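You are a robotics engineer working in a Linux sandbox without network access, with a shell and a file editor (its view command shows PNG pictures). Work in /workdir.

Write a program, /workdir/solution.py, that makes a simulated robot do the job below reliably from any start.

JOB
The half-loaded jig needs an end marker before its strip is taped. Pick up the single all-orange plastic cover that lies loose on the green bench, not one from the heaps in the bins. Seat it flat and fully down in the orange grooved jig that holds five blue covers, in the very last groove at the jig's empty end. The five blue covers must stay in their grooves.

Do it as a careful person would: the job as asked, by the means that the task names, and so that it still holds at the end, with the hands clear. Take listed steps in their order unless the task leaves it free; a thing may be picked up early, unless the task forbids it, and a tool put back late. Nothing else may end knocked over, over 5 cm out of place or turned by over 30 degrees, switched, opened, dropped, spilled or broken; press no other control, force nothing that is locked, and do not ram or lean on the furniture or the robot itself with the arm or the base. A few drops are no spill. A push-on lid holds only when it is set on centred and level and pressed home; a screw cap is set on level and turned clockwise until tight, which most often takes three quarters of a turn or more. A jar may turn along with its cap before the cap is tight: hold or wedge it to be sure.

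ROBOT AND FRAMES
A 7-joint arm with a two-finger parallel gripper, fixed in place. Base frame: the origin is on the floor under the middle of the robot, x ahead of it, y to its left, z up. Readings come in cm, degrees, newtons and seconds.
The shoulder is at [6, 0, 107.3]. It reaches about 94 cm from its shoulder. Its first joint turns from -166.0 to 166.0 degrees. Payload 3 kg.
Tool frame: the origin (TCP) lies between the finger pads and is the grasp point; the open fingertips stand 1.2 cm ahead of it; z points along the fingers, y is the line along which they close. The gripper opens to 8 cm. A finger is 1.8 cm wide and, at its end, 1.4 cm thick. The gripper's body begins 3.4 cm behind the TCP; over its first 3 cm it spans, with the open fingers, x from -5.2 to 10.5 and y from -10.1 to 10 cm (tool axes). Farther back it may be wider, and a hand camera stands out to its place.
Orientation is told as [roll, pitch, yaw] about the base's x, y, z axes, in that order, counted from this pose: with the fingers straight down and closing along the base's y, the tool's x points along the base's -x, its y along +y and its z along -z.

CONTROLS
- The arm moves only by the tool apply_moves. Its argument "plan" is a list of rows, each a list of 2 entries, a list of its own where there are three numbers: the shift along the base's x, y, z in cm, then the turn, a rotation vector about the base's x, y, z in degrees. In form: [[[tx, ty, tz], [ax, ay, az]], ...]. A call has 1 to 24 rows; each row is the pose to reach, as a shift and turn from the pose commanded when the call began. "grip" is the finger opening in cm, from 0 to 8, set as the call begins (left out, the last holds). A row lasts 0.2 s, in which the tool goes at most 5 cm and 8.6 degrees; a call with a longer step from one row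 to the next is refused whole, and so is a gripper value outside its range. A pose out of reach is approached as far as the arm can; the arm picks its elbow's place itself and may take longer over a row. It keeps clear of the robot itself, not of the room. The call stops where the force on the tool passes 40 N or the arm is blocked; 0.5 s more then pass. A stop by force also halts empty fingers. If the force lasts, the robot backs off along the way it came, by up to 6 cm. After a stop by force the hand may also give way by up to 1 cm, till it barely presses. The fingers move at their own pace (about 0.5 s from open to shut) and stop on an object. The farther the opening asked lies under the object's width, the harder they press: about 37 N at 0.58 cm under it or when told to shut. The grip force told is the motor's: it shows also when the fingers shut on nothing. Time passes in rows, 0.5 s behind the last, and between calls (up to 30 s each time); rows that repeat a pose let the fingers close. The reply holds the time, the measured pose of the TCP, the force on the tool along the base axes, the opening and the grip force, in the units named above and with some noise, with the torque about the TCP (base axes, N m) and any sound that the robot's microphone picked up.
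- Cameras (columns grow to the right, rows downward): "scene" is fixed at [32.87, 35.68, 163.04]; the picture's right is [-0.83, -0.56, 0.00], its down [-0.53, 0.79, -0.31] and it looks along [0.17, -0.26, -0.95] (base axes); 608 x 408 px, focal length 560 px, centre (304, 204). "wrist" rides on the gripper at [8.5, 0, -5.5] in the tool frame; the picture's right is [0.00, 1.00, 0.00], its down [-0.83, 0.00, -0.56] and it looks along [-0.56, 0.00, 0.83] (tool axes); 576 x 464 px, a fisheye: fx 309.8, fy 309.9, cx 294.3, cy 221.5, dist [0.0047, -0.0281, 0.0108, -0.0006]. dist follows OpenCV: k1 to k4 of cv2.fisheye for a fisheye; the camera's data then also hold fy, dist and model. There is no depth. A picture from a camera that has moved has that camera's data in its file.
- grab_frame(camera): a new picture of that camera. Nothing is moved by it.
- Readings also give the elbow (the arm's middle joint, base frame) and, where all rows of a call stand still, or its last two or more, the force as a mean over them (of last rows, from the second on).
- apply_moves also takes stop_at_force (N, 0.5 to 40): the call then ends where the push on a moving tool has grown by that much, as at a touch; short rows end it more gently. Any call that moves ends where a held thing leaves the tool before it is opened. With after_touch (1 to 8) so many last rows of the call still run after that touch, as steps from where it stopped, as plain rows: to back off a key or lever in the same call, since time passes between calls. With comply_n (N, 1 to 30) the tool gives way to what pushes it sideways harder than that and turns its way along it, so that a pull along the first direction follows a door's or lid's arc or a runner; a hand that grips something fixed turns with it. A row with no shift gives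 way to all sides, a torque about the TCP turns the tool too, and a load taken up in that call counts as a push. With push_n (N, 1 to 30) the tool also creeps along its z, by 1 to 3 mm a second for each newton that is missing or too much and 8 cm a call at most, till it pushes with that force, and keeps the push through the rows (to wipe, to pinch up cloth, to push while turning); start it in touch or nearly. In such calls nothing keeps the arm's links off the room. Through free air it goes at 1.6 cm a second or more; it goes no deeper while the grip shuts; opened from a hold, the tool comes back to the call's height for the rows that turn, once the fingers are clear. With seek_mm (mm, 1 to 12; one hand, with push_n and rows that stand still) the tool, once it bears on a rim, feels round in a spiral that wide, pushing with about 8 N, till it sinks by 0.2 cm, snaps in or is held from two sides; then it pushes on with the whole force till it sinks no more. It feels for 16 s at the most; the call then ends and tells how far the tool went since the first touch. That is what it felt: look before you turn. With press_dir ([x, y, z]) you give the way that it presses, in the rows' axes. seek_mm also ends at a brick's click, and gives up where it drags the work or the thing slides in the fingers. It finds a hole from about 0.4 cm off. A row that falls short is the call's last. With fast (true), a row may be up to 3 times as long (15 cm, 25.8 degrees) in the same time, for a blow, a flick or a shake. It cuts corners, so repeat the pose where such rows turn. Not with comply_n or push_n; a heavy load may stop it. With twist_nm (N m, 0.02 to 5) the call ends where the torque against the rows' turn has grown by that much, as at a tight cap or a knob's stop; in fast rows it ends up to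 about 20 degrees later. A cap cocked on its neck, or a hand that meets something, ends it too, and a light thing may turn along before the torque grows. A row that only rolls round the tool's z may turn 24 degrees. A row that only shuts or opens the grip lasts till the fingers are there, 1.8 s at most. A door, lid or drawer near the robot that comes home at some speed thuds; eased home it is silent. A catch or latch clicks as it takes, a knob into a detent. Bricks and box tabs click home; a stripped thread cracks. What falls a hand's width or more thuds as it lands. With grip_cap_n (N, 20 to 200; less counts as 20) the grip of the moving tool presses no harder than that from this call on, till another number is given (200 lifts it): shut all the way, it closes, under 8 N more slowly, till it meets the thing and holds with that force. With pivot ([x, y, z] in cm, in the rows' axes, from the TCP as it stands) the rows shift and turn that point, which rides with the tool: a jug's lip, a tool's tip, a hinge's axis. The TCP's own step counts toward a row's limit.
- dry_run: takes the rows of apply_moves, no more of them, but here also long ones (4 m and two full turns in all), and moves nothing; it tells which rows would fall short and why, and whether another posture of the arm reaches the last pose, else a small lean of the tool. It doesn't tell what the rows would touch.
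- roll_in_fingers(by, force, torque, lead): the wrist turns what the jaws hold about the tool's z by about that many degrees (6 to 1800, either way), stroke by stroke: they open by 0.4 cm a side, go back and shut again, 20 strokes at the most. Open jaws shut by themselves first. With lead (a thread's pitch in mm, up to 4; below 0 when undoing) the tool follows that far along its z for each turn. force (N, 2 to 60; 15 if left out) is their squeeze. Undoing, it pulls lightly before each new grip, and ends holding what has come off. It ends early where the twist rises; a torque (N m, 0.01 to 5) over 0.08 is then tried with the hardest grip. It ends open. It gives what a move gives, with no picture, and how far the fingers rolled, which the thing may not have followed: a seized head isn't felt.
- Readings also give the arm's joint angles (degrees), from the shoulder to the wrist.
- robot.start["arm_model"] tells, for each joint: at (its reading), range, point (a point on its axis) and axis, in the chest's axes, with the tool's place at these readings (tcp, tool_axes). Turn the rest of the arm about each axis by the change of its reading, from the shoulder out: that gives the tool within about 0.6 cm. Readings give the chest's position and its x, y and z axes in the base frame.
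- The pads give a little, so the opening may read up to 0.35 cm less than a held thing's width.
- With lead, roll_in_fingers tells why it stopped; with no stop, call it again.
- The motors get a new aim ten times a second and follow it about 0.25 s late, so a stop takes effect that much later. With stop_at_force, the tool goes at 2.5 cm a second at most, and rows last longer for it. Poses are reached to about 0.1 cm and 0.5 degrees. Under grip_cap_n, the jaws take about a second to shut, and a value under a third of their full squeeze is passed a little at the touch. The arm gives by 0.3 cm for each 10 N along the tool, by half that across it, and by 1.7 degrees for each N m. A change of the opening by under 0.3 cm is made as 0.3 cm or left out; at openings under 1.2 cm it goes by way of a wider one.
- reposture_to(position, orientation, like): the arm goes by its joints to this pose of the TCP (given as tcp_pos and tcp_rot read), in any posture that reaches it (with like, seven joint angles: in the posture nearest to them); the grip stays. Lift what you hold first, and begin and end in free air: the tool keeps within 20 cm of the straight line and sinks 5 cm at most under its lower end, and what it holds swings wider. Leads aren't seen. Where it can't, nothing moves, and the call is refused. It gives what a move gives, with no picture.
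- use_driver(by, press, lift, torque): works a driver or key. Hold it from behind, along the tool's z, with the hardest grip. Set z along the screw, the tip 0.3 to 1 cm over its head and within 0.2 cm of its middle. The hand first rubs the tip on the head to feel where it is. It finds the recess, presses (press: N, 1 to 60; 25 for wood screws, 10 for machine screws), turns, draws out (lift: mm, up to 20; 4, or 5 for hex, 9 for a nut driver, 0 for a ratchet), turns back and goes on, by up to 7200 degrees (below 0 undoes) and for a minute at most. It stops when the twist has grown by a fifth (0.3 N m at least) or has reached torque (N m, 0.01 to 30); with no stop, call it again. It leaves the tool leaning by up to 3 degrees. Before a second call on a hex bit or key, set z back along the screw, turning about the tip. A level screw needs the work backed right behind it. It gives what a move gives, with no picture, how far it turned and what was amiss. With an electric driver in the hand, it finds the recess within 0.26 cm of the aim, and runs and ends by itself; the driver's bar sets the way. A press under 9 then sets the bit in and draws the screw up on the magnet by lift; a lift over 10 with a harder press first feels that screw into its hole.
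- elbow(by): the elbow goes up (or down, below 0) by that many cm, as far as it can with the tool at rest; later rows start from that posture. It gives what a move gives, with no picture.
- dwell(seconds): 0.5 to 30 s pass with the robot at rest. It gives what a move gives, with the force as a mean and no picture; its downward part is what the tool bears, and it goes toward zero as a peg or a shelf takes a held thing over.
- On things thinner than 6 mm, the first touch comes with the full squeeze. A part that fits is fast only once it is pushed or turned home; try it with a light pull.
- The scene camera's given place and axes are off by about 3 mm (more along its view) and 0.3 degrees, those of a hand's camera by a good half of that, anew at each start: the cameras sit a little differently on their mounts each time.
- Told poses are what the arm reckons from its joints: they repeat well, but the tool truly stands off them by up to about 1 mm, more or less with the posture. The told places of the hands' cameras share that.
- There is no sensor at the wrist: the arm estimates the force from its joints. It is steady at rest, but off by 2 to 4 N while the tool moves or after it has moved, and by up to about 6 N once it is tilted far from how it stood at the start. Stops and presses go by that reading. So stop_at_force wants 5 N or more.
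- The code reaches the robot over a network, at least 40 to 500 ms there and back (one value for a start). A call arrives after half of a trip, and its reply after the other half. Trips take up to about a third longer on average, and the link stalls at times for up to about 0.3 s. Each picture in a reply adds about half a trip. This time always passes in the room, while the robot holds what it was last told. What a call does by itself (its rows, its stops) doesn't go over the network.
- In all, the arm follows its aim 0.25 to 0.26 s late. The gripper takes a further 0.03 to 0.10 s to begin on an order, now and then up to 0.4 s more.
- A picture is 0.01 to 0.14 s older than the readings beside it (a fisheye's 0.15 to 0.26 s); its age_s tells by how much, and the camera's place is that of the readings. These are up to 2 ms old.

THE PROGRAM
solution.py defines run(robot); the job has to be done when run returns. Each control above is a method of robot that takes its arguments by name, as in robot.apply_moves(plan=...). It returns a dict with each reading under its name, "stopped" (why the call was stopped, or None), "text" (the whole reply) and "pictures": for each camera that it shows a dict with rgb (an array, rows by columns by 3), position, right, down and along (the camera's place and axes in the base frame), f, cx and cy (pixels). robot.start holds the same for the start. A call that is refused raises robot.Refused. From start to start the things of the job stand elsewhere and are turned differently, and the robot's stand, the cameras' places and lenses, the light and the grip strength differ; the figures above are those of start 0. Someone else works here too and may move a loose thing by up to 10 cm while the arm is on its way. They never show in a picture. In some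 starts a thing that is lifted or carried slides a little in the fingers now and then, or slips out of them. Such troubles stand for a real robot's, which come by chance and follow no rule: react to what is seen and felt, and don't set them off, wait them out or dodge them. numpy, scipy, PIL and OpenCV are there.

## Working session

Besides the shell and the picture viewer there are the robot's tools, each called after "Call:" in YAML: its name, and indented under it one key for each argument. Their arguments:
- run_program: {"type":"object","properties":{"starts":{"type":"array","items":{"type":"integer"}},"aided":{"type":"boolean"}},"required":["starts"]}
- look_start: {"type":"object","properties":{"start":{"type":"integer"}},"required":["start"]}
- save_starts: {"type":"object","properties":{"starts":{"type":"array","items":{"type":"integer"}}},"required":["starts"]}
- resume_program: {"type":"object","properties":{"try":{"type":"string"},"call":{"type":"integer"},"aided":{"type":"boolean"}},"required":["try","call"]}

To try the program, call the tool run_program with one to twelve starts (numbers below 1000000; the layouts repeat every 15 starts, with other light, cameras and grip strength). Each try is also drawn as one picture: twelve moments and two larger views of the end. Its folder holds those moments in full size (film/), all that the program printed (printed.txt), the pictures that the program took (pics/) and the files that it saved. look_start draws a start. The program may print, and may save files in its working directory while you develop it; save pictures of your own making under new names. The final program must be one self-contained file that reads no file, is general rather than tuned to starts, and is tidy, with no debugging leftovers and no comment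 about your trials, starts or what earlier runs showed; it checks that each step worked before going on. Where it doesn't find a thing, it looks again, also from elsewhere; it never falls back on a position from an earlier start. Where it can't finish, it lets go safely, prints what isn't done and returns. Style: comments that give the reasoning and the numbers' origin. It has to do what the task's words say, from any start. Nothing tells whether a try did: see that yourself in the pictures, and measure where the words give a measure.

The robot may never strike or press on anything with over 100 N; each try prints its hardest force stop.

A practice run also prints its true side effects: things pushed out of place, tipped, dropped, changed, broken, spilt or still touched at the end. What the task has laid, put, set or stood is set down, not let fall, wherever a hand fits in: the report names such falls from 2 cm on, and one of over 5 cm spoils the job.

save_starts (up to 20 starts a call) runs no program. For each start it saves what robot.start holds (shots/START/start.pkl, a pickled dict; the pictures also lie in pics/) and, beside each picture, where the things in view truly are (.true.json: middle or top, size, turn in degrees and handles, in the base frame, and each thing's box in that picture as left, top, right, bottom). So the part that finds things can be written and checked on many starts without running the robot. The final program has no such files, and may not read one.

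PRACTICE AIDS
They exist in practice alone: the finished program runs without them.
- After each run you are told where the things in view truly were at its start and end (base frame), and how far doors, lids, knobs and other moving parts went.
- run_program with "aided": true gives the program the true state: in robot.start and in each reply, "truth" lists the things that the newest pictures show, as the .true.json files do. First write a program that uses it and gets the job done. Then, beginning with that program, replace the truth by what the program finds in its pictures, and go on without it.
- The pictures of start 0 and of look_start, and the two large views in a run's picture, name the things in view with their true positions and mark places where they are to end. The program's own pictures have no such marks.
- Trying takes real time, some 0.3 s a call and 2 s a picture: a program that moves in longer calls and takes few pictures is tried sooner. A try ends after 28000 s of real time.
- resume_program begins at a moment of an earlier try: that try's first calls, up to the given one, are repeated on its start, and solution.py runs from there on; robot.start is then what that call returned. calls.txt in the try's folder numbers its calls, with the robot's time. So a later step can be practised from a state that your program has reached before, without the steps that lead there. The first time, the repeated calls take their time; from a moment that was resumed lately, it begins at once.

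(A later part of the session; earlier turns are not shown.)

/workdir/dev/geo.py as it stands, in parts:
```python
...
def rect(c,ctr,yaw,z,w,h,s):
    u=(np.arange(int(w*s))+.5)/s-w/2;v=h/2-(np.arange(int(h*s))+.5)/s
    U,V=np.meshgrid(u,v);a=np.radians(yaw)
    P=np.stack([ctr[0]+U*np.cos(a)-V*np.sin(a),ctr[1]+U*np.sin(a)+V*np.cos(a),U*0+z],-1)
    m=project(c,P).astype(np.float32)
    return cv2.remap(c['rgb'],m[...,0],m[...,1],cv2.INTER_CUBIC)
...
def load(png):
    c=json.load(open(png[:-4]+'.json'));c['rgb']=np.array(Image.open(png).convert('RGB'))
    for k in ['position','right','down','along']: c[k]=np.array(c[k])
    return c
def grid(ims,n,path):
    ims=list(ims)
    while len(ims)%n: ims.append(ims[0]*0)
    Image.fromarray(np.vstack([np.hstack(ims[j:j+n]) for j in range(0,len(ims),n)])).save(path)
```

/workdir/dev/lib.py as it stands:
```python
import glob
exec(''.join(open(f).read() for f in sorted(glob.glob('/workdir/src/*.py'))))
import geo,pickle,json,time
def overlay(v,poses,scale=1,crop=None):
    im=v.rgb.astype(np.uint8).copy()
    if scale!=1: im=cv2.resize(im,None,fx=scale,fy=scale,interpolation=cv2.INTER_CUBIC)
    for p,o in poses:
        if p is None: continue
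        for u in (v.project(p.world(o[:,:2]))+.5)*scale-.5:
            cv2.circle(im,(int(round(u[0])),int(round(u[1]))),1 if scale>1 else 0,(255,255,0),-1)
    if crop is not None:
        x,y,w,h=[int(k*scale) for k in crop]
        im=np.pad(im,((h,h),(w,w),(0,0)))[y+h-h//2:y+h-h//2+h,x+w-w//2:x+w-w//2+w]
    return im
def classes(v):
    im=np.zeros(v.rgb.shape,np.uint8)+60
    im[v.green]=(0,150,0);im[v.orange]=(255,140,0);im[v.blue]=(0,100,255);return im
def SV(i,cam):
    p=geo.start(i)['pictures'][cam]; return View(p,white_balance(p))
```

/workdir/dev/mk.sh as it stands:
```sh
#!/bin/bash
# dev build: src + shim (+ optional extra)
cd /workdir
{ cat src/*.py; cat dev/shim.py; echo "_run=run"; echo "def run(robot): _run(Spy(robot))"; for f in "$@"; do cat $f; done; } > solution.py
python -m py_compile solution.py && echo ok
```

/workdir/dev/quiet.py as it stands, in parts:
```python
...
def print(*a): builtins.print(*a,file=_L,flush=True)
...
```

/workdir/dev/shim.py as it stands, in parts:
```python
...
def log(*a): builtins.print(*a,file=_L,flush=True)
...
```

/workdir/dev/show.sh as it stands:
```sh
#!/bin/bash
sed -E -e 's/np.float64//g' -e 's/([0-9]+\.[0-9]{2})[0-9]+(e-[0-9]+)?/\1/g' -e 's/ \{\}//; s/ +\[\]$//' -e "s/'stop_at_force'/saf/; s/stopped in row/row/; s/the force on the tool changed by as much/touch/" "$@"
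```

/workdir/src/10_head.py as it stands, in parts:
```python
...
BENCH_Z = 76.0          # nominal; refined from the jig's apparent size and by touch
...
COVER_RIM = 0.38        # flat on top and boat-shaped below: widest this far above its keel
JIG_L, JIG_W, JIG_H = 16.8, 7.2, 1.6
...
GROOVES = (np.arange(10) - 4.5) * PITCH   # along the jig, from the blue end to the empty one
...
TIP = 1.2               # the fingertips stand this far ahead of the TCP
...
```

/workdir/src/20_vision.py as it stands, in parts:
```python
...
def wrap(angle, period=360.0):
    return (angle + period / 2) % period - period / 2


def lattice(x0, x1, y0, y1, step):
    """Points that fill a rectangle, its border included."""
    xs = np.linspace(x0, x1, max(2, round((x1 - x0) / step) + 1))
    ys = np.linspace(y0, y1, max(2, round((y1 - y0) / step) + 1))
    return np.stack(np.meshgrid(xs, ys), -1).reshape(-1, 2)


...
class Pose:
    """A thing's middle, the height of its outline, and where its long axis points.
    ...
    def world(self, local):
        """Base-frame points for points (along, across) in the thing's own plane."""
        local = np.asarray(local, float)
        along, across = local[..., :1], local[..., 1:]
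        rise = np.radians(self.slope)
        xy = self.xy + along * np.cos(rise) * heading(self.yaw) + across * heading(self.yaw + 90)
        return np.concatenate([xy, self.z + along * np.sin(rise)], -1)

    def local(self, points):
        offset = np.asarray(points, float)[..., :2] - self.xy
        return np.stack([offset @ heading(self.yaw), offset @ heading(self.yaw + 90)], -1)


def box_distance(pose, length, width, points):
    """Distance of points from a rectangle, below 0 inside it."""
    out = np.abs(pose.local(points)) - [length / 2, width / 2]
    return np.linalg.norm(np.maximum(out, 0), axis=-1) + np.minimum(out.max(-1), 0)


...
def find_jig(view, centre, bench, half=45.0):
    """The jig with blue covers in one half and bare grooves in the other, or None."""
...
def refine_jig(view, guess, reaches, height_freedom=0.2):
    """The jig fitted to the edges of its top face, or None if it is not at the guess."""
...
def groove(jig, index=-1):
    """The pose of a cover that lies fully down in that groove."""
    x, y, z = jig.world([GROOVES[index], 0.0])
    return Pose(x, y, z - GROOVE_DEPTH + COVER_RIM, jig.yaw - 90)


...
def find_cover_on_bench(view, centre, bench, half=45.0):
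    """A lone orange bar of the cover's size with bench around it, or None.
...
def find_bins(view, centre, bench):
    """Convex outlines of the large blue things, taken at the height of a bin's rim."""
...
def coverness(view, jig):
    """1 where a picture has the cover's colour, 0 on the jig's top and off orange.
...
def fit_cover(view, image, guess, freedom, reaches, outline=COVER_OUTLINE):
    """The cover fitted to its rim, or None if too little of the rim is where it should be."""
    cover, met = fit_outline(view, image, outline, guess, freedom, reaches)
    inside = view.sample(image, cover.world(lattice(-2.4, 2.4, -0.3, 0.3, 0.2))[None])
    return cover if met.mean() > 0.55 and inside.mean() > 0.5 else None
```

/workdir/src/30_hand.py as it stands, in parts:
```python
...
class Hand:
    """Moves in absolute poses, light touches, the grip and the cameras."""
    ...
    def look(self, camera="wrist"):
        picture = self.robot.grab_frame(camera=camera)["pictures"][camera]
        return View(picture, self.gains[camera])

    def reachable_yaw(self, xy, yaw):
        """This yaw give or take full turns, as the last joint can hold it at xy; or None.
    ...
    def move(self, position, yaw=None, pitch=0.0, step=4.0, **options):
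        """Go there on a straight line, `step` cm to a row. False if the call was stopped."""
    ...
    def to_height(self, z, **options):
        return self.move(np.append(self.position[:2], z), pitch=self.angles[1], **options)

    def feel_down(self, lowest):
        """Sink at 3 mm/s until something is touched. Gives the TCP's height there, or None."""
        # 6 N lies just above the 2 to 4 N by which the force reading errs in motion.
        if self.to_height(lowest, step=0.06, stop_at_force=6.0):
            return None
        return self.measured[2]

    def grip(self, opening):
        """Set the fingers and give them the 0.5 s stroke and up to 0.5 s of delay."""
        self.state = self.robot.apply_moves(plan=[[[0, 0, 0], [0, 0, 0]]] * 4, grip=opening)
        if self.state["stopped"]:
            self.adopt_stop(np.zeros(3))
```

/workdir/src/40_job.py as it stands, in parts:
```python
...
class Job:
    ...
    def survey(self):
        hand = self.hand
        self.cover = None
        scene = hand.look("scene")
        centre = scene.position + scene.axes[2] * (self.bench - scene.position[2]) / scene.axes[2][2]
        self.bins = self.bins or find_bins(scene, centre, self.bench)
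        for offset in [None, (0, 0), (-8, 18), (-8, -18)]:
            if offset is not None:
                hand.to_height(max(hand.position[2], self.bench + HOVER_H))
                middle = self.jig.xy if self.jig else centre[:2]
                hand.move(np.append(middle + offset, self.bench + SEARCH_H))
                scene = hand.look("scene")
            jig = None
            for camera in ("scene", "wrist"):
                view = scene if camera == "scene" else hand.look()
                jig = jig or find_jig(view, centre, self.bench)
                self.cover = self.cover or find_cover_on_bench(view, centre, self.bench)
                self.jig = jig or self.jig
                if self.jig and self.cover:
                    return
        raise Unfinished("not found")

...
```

```bash
cd /workdir/dev; dev=1; tail -22 ../runs/011_start1/log.txt | ./show.sh | cut -c1-170; cat > v1.py <<'EOF'
from lib import *
import sys
d=sys.argv[1];ims=[]
for n in sys.argv[2:]:
    r=pickle.load(open(f'../runs/{d}/f{int(n):03d}.pkl','rb'));p=list(r['pictures'].values())[0]
    im=np.zeros((464,608,3),np.uint8);a=p['rgb'][...,:3];im[:a.shape[0],:a.shape[1]]=a
    cv2.putText(im,n,(5,25),0,.8,(255,255,255),2);ims.append(im)
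geo.grid(ims,3 if len(ims)>4 else 2,'o.png')
EOF
python v1.py 011_start1 112 115 117 119 122 124 2>&1 | tail -1; ls ../runs/011_start1 | tail -16 | tr '\n' ' '
```

```text
  [110] t=144 [41.94, 65.45, 81.19] [0.0, -0.1, -128.9] F [0.8, 0.3, -1.2] w 6.05 44.9
  [111] look wrist T [41.9, 65.4, 80.3] y141 t1 z[80.0, 80.7] rel(10.9,-20.2)
RES (0, 0) 0 from 0 w 6.05 6.05 44.9 (1, 141.0) tilt 1 [80.0, 80.7] rel [0.06 0.  ] 0.0
  [112] look wrist T [41.9, 65.4, 80.3] y141 t1 z[80.0, 80.6] rel(10.9,-20.2)
RES yaw 145.5
  [113] t=148 [21.58, 66.4, 81.2] [-0.1, 0.1, 145.7] F [1.5, 0.2, -0.3] w 6.05 45.0
  [114] look wrist T [21.6, 66.4, 80.3] y56 t1 z[80.0, 80.6] rel(0.0,-3.0)
RES staged T [21.6, 66.4, 80.3] y56 t1 z[80.0, 80.6] rel(0.0,-3.0) 6.05 [-0.01 -0.01]
  [115] t=149 [19.06, 68.07, 81.15] [0.0, 0.1, 145.8] F [0.2, 0.0, -0.9] w 6.05 45.4
  [116] look scene T [19.1, 68.1, 80.3] y56 t1 z[80.0, 80.6] rel(0.0,0.0)
  [117] t=151 [19.08, 68.04, 79.37] [0.0, 0.1, 145.8] F [0.5, 0.1, 0.6] w 6.05 44.9 {saf: 6}
  [118] look wrist T [19.1, 68.1, 78.5] y56 t1 z[78.2, 78.8] rel(0.0,0.0)
  [119] t=155 [19.09, 68.13, 78.81] [0.0, 0.1, 145.8] F [0.7, 0.0, 0.8] w 6.02 44.8 {saf: 6.0} row 14: touch
RES touch 78.81 [0.7, 0.0, 0.8] [0.28, 0.32, 0.15]
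  [120] look wrist T [19.1, 68.2, 77.9] y56 t1 z[77.6, 78.3] rel(0.1,0.1)
  [121] look scene T [19.1, 68.2, 77.9] y56 t1 z[77.6, 78.3] rel(0.1,0.1)
  [122] t=156 [19.09, 68.13, 78.82] [0.0, 0.1, 145.8] F [0.8, 0.3, 0.4] w 7.25 0.0 {'grip': 7.2}
  [123] t=157 [19.08, 68.11, 81.14] [0.0, 0.1, 145.8] F [0.8, 0.5, -1.1] w 7.25 0.1
  [124] look wrist T [19.1, 68.2, 77.6] y56 t0 z[77.3, 77.8] rel(0.1,0.1)
RES placed T [19.1, 68.2, 77.6] y56 t0 z[77.3, 77.8] rel(0.1,0.1)
  [125] t=159 [19.09, 68.08, 89.98] [0.0, 0.1, 145.8] F [0.7, 0.2, -0.6] w 7.25 0.0
  [126] look wrist T [19.1, 68.2, 77.6] y56 t0 z[77.3, 77.8] rel(0.1,0.1)
FileNotFoundError: [Errno 2] No such file or directory: '../runs/011_start1/f115.pkl'
f109.pkl f111.pkl f112.pkl f114.pkl f116.pkl f118.pkl f120.pkl f121.pkl f124.pkl f126.pkl film film.png log.txt pics printed.txt solution.py 
```

```bash
cd /workdir/dev; python v1.py 011_start1 111 114 118 121 124 126
```

```text
(no output)
```

View /workdir/dev/o.png

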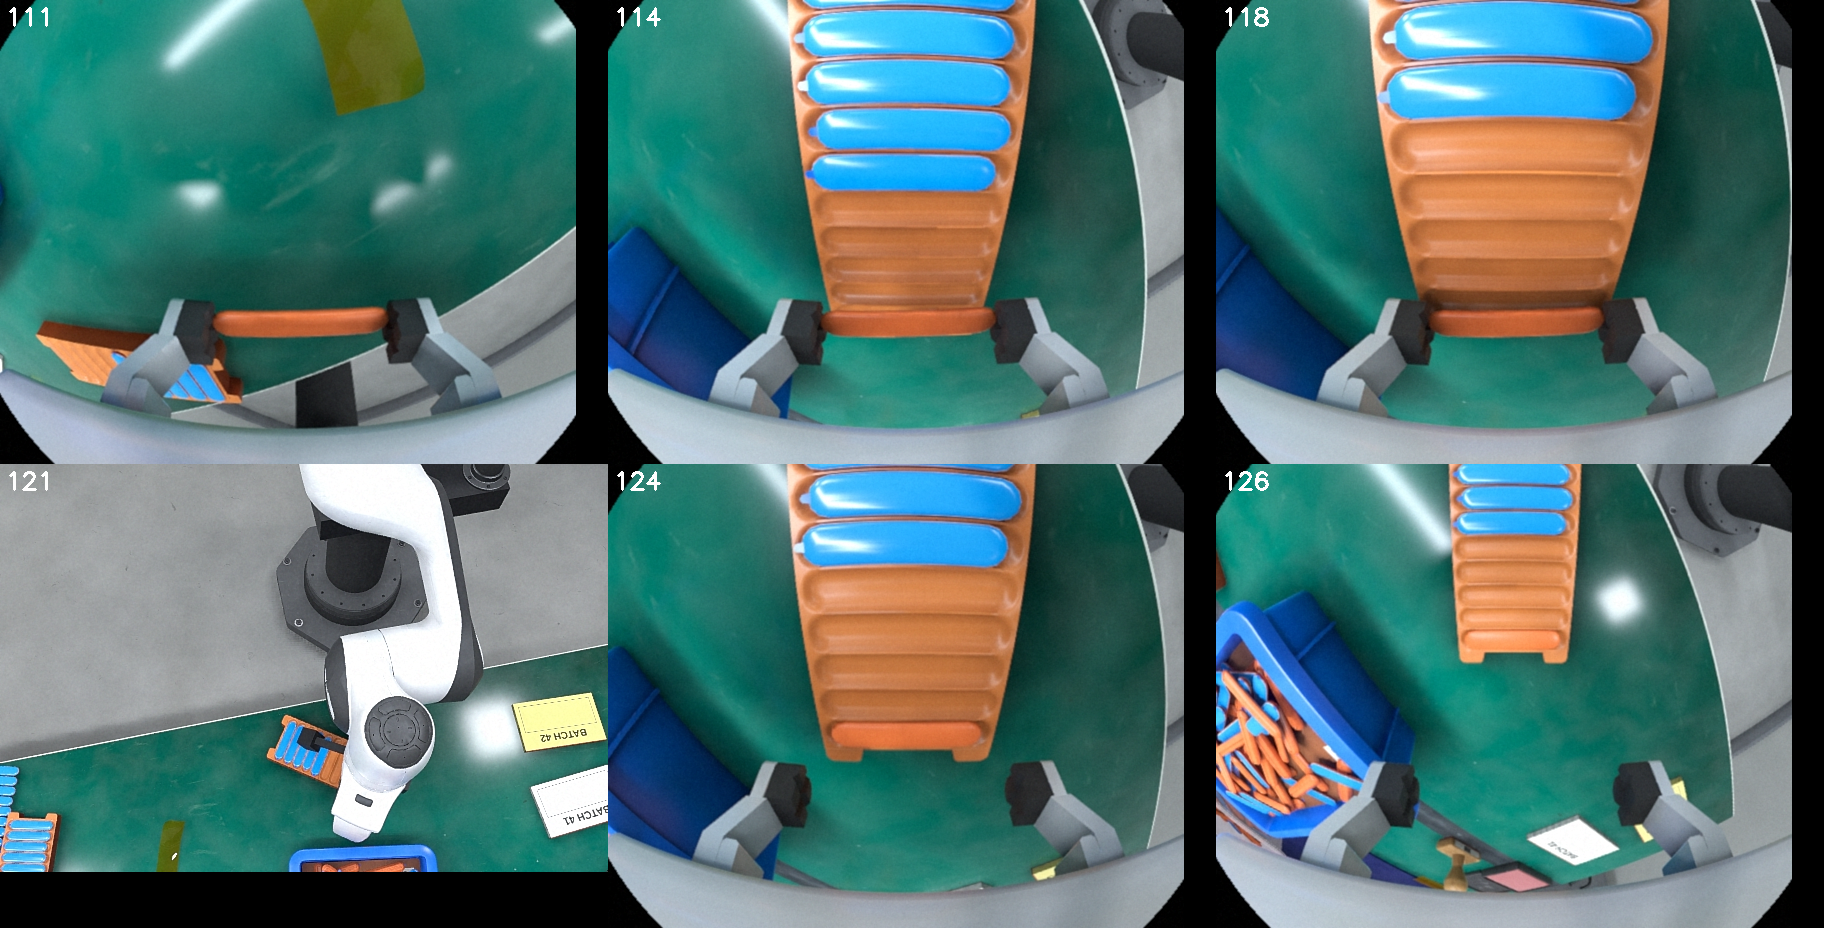

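```bash
cd /workdir/dev; cat > v2.py <<'EOF'
from lib import *
ims=[]
for d,ns in [('009_start1',[4,6]),('011_start1',[3,111]),('009_start5',[4,6]),('009_start0',[4,6])]:
  for n in ns:
    fs=sorted(glob.glob(f'../runs/{d}/f*.pkl'));f=min(fs,key=lambda f:abs(int(f[-7:-4])-n))
    p=list(pickle.load(open(f,'rb'))['pictures'].values())[0]
    c=(43,72) if d[-1]!='0' else (70,18)
    im=geo.rect(p,c,0,76,30,30,14).copy();cv2.putText(im,d+' '+f[-7:-4]+' z%.0f'%p['position'][2],(5,20),0,.6,(255,255,255),2);ims.append(im)
geo.grid(ims,4,'o.png')
EOF
python v2.py
```

```text
(no output)
```

View /workdir/dev/o.png

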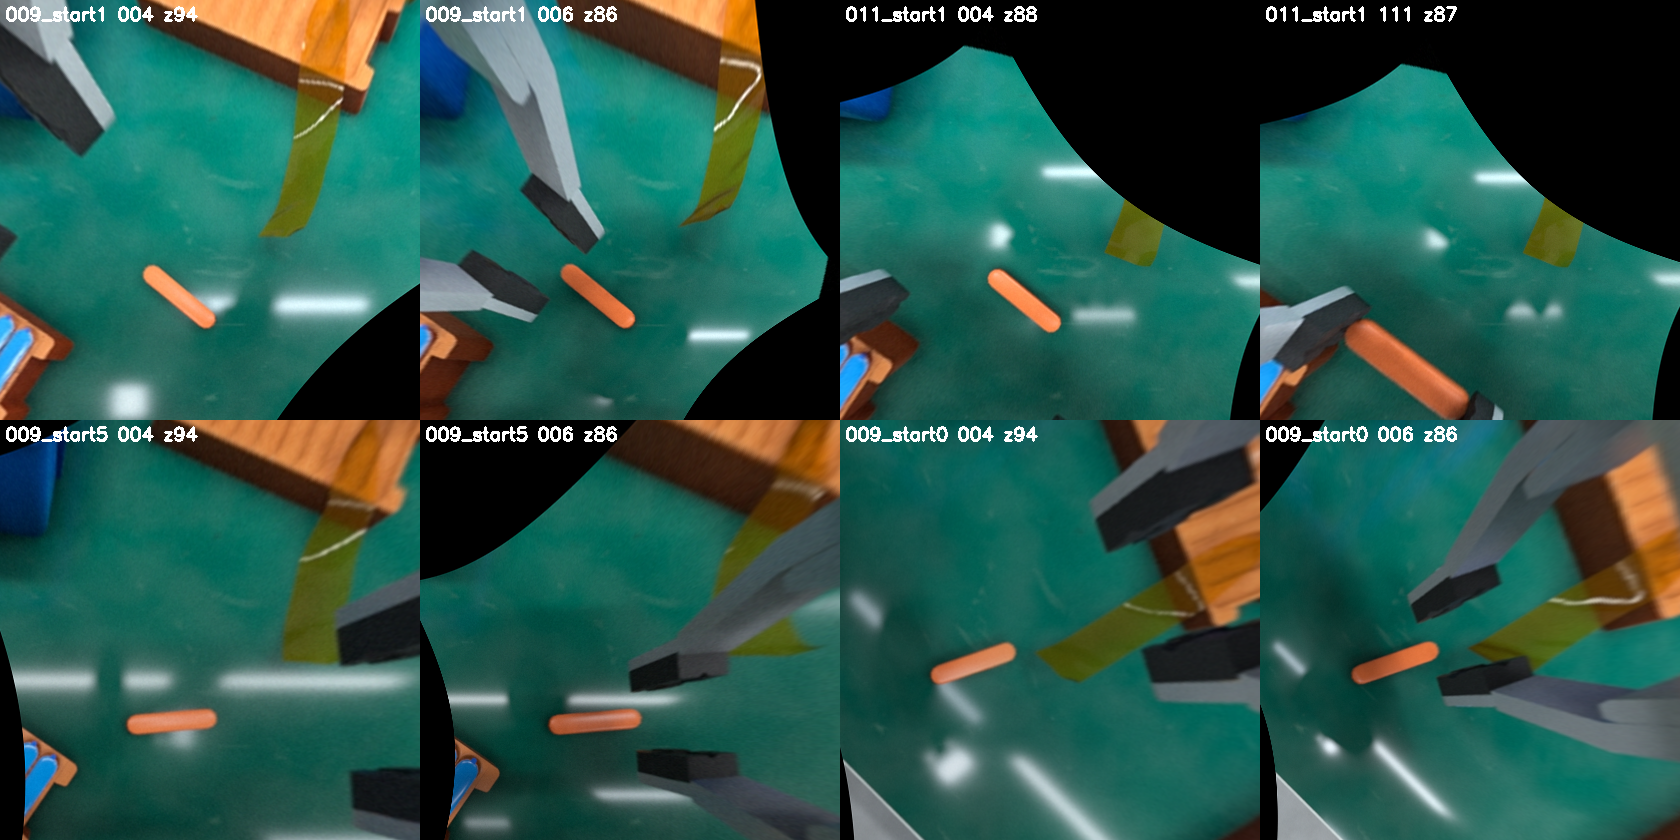

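```bash
cd /workdir; cp src/40_job.py dev/old_job_width.py; cat > src/40_job.py <<'EOF'
# ---------------------------------------------------------------- the job

CARRY_H = 4.0
HOVER_H = 11.0
SEARCH_H = 25.0
OPEN = 7.6


class Unfinished(Exception):
    """The job cannot go on."""


class Job:
    def __init__(self, robot):
        self.hand = Hand(robot)
        self.bench = BENCH_Z
        self.jig = self.cover = None
        self.bins = []

    def at(self, xy, height):
        return np.append(xy, self.bench + TIP + height)

    def rise(self, height):
        if self.hand.position[2] < self.bench + TIP + height - 0.1:
            self.hand.to_height(self.bench + TIP + height)

    def survey(self):
        hand = self.hand
        self.cover = None
        scene = hand.look("scene")
        centre = scene.position + scene.axes[2] * (self.bench - scene.position[2]) / scene.axes[2][2]
        self.bins = self.bins or find_bins(scene, centre, self.bench)
        for offset in [None, (0, 0), (-8, 18), (-8, -18)]:
            if offset is not None:
                self.rise(HOVER_H)
                middle = self.jig.xy if self.jig else centre[:2]
                hand.move(self.at(middle + offset, SEARCH_H))
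                scene = hand.look("scene")
            jig = None
            for camera in ("scene", "wrist"):
                view = scene if camera == "scene" else hand.look()
                jig = jig or find_jig(view, centre, self.bench)
                self.cover = self.cover or find_cover_on_bench(view, centre, self.bench)
                self.jig = jig or self.jig
                if self.jig and self.cover:
                    return
        raise Unfinished("not found")

    def bin_room(self, xy, yaw):
        body = Pose(*xy, 0, yaw).world(np.vstack([lattice(-3.2, 3.2, -10, 10, 1.0), lattice(-10.5, 5.2, -4, 4, 1.0)]))
        return min([-cv2.pointPolygonTest(hull, (float(x), float(y)), True) for hull in self.bins for x, y, _ in body], default=99)

    def choose_yaw(self, xy, axis):
        options = [self.hand.reachable_yaw(xy, axis + turn) for turn in (0, 180)]
        return max((yaw for yaw in options if yaw is not None),
                   key=lambda yaw: min(self.bin_room(xy, yaw), 3) - abs(wrap(yaw - self.jig.yaw)) / 400)

    def sight_cover(self, reaches):
        view = self.hand.look()
        guess = Pose(*self.cover.xy, self.bench + COVER_RIM, self.cover.yaw)
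        cover = fit_cover(view, coverness(view, None), guess, (1, 1, 0.05, 8, 1e-3), reaches)
        if cover is None:
            guess = find_cover_on_bench(view, guess.xy, self.bench, 16.0)
            cover = guess and fit_cover(view, coverness(view, None), guess, (1, 1, 0.05, 8, 1e-3), reaches)
        log('   cover', cover)
        self.cover = cover
        return cover

    def pick(self):
        hand = self.hand
        for _ in range(4):
            self.rise(HOVER_H)
            yaw = self.choose_yaw(self.cover.xy, self.cover.yaw + 90)
            log('   room', self.bin_room(self.cover.xy, yaw), box_distance(self.jig, JIG_L, JIG_W, self.cover.world([[-3.1, 0], [3.1, 0]])))
            hand.move(self.at(self.cover.xy, HOVER_H), yaw, grip=OPEN)
            for height in (CARRY_H, 0.8, None):
                if not self.sight_cover((1.0, 0.5, 0.3)):
                    return False
                off = Pose(*hand.position, hand.yaw).local(self.cover.xy)
                turn = wrap(self.cover.yaw + 90 - hand.yaw, 180)
                if np.linalg.norm(off) > 1.5 or abs(turn) > 20:
                    log('MOVED')
                    break
                if height is None:
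                    hand.move(np.append(self.cover.xy, hand.position[2]), hand.yaw + turn)
                    touch = hand.feel_down(self.bench + TIP - 0.6)
                    if touch is None or touch > self.bench + TIP + 0.35:
                        break
                    self.bench = touch - TIP
                    if not self.sight_cover((0.5, 0.3)):
                        return False
                    if np.linalg.norm(Pose(*hand.position, hand.yaw).local(self.cover.xy)) > 1.0:
                        log('MOVED')
                        break
                    hand.grip(0)
                    if not self.holds():
                        log('MISSED')
                        hand.grip(OPEN)
                        break
                    return hand.to_height(self.bench + TIP + CARRY_H, step=1.0) and self.holds()
                if not hand.move(self.at(self.cover.xy, height), hand.yaw + turn, stop_at_force=10):
                    break
        return False

    def holds(self):
        return 5.5 < self.hand.opening < 6.5

    def place(self):
        hand = self.hand
        hand.look()
        stage = self.jig.world([GROOVES[-1] + 1.0, 0])[:2]
        yaw = hand.reachable_yaw(stage, self.jig.yaw)
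        log('   room', self.bin_room(groove(self.jig).xy, yaw))
        if not hand.move(self.at(stage, CARRY_H), yaw, step=1.5) or not self.holds():
            return False
        view = hand.look()
        jig = refine_jig(view, self.jig, (1.0, 0.6, 0.3, 0.2))
        log('   jig', jig)
        if jig is None:
            raise Unfinished("jig lost")
        self.jig = jig
        lift = jig.z - self.bench - JIG_H
        guess = Pose(*hand.measured + [0, 0, COVER_RIM - TIP + lift], hand.yaw + 90)
        held = fit_cover(view, coverness(view, None), guess, (0.5, 0.5, 0.15, 8, 3), (0.9, 0.5, 0.3, 0.2))
        log('   held', held)
        if held is None:
            raise Unfinished("held lost")
        offset = Pose(*hand.position, hand.yaw).local(held.xy)
        log('   offset', offset)
        goal = groove(jig)
        turn = wrap(goal.yaw - held.yaw, 180)
        xy = Pose(*goal.xy, 0, hand.yaw + turn).world(-offset)[:2]
        if not (hand.move(self.at(xy, CARRY_H), hand.yaw + turn, step=1.0)
                and hand.move(self.at(xy, JIG_H + 0.6), step=1.0) and self.holds()):
            return False
        hand.look()
        touch = hand.feel_down(self.bench + JIG_H + TIP - 0.4)
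        if touch is None or not self.holds():
            return False
        hand.look()
        hand.grip(7.0)
        hand.to_height(self.bench + TIP + CARRY_H, step=1.0)
        hand.look()
        hand.grip(0)
        hand.move(self.at(goal.xy, JIG_H + 0.9), step=1.0)
        top = hand.feel_down(self.bench + JIG_H + TIP - 0.3)
        log('   PRESS', touch - self.bench - TIP, top - touch)
        hand.to_height(self.bench + TIP + CARRY_H, step=1.0)
        hand.grip(8)
        view = hand.look()
        jig = refine_jig(view, self.jig, (0.6, 0.3, 0.2))
        seated = jig and fit_cover(view, coverness(view, jig), groove(jig), (1, 1, 0.03, 5, 1e-3), (0.6, 0.3, 0.2))
        log('   FINAL', jig, seated and groove(jig).local(seated.xy))
        return True

    def do(self):
        for _ in range(4):
            self.survey()
            log('survey', self.jig, self.cover, len(self.bins))
            if self.pick() and self.place():
                self.hand.move(self.at(self.jig.world([3, 0])[:2], HOVER_H))
                self.hand.look()
                return
            log('RETRY')
            self.hand.look()
            self.hand.grip(8)
            self.rise(HOVER_H)
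            self.hand.look()


def run(robot):
    job = Job(robot)
    try:
        job.do()
    except (Unfinished, robot.Refused) as why:
        print("Not done:", why)
EOF
dev/mk.sh
```

```text
ok
```

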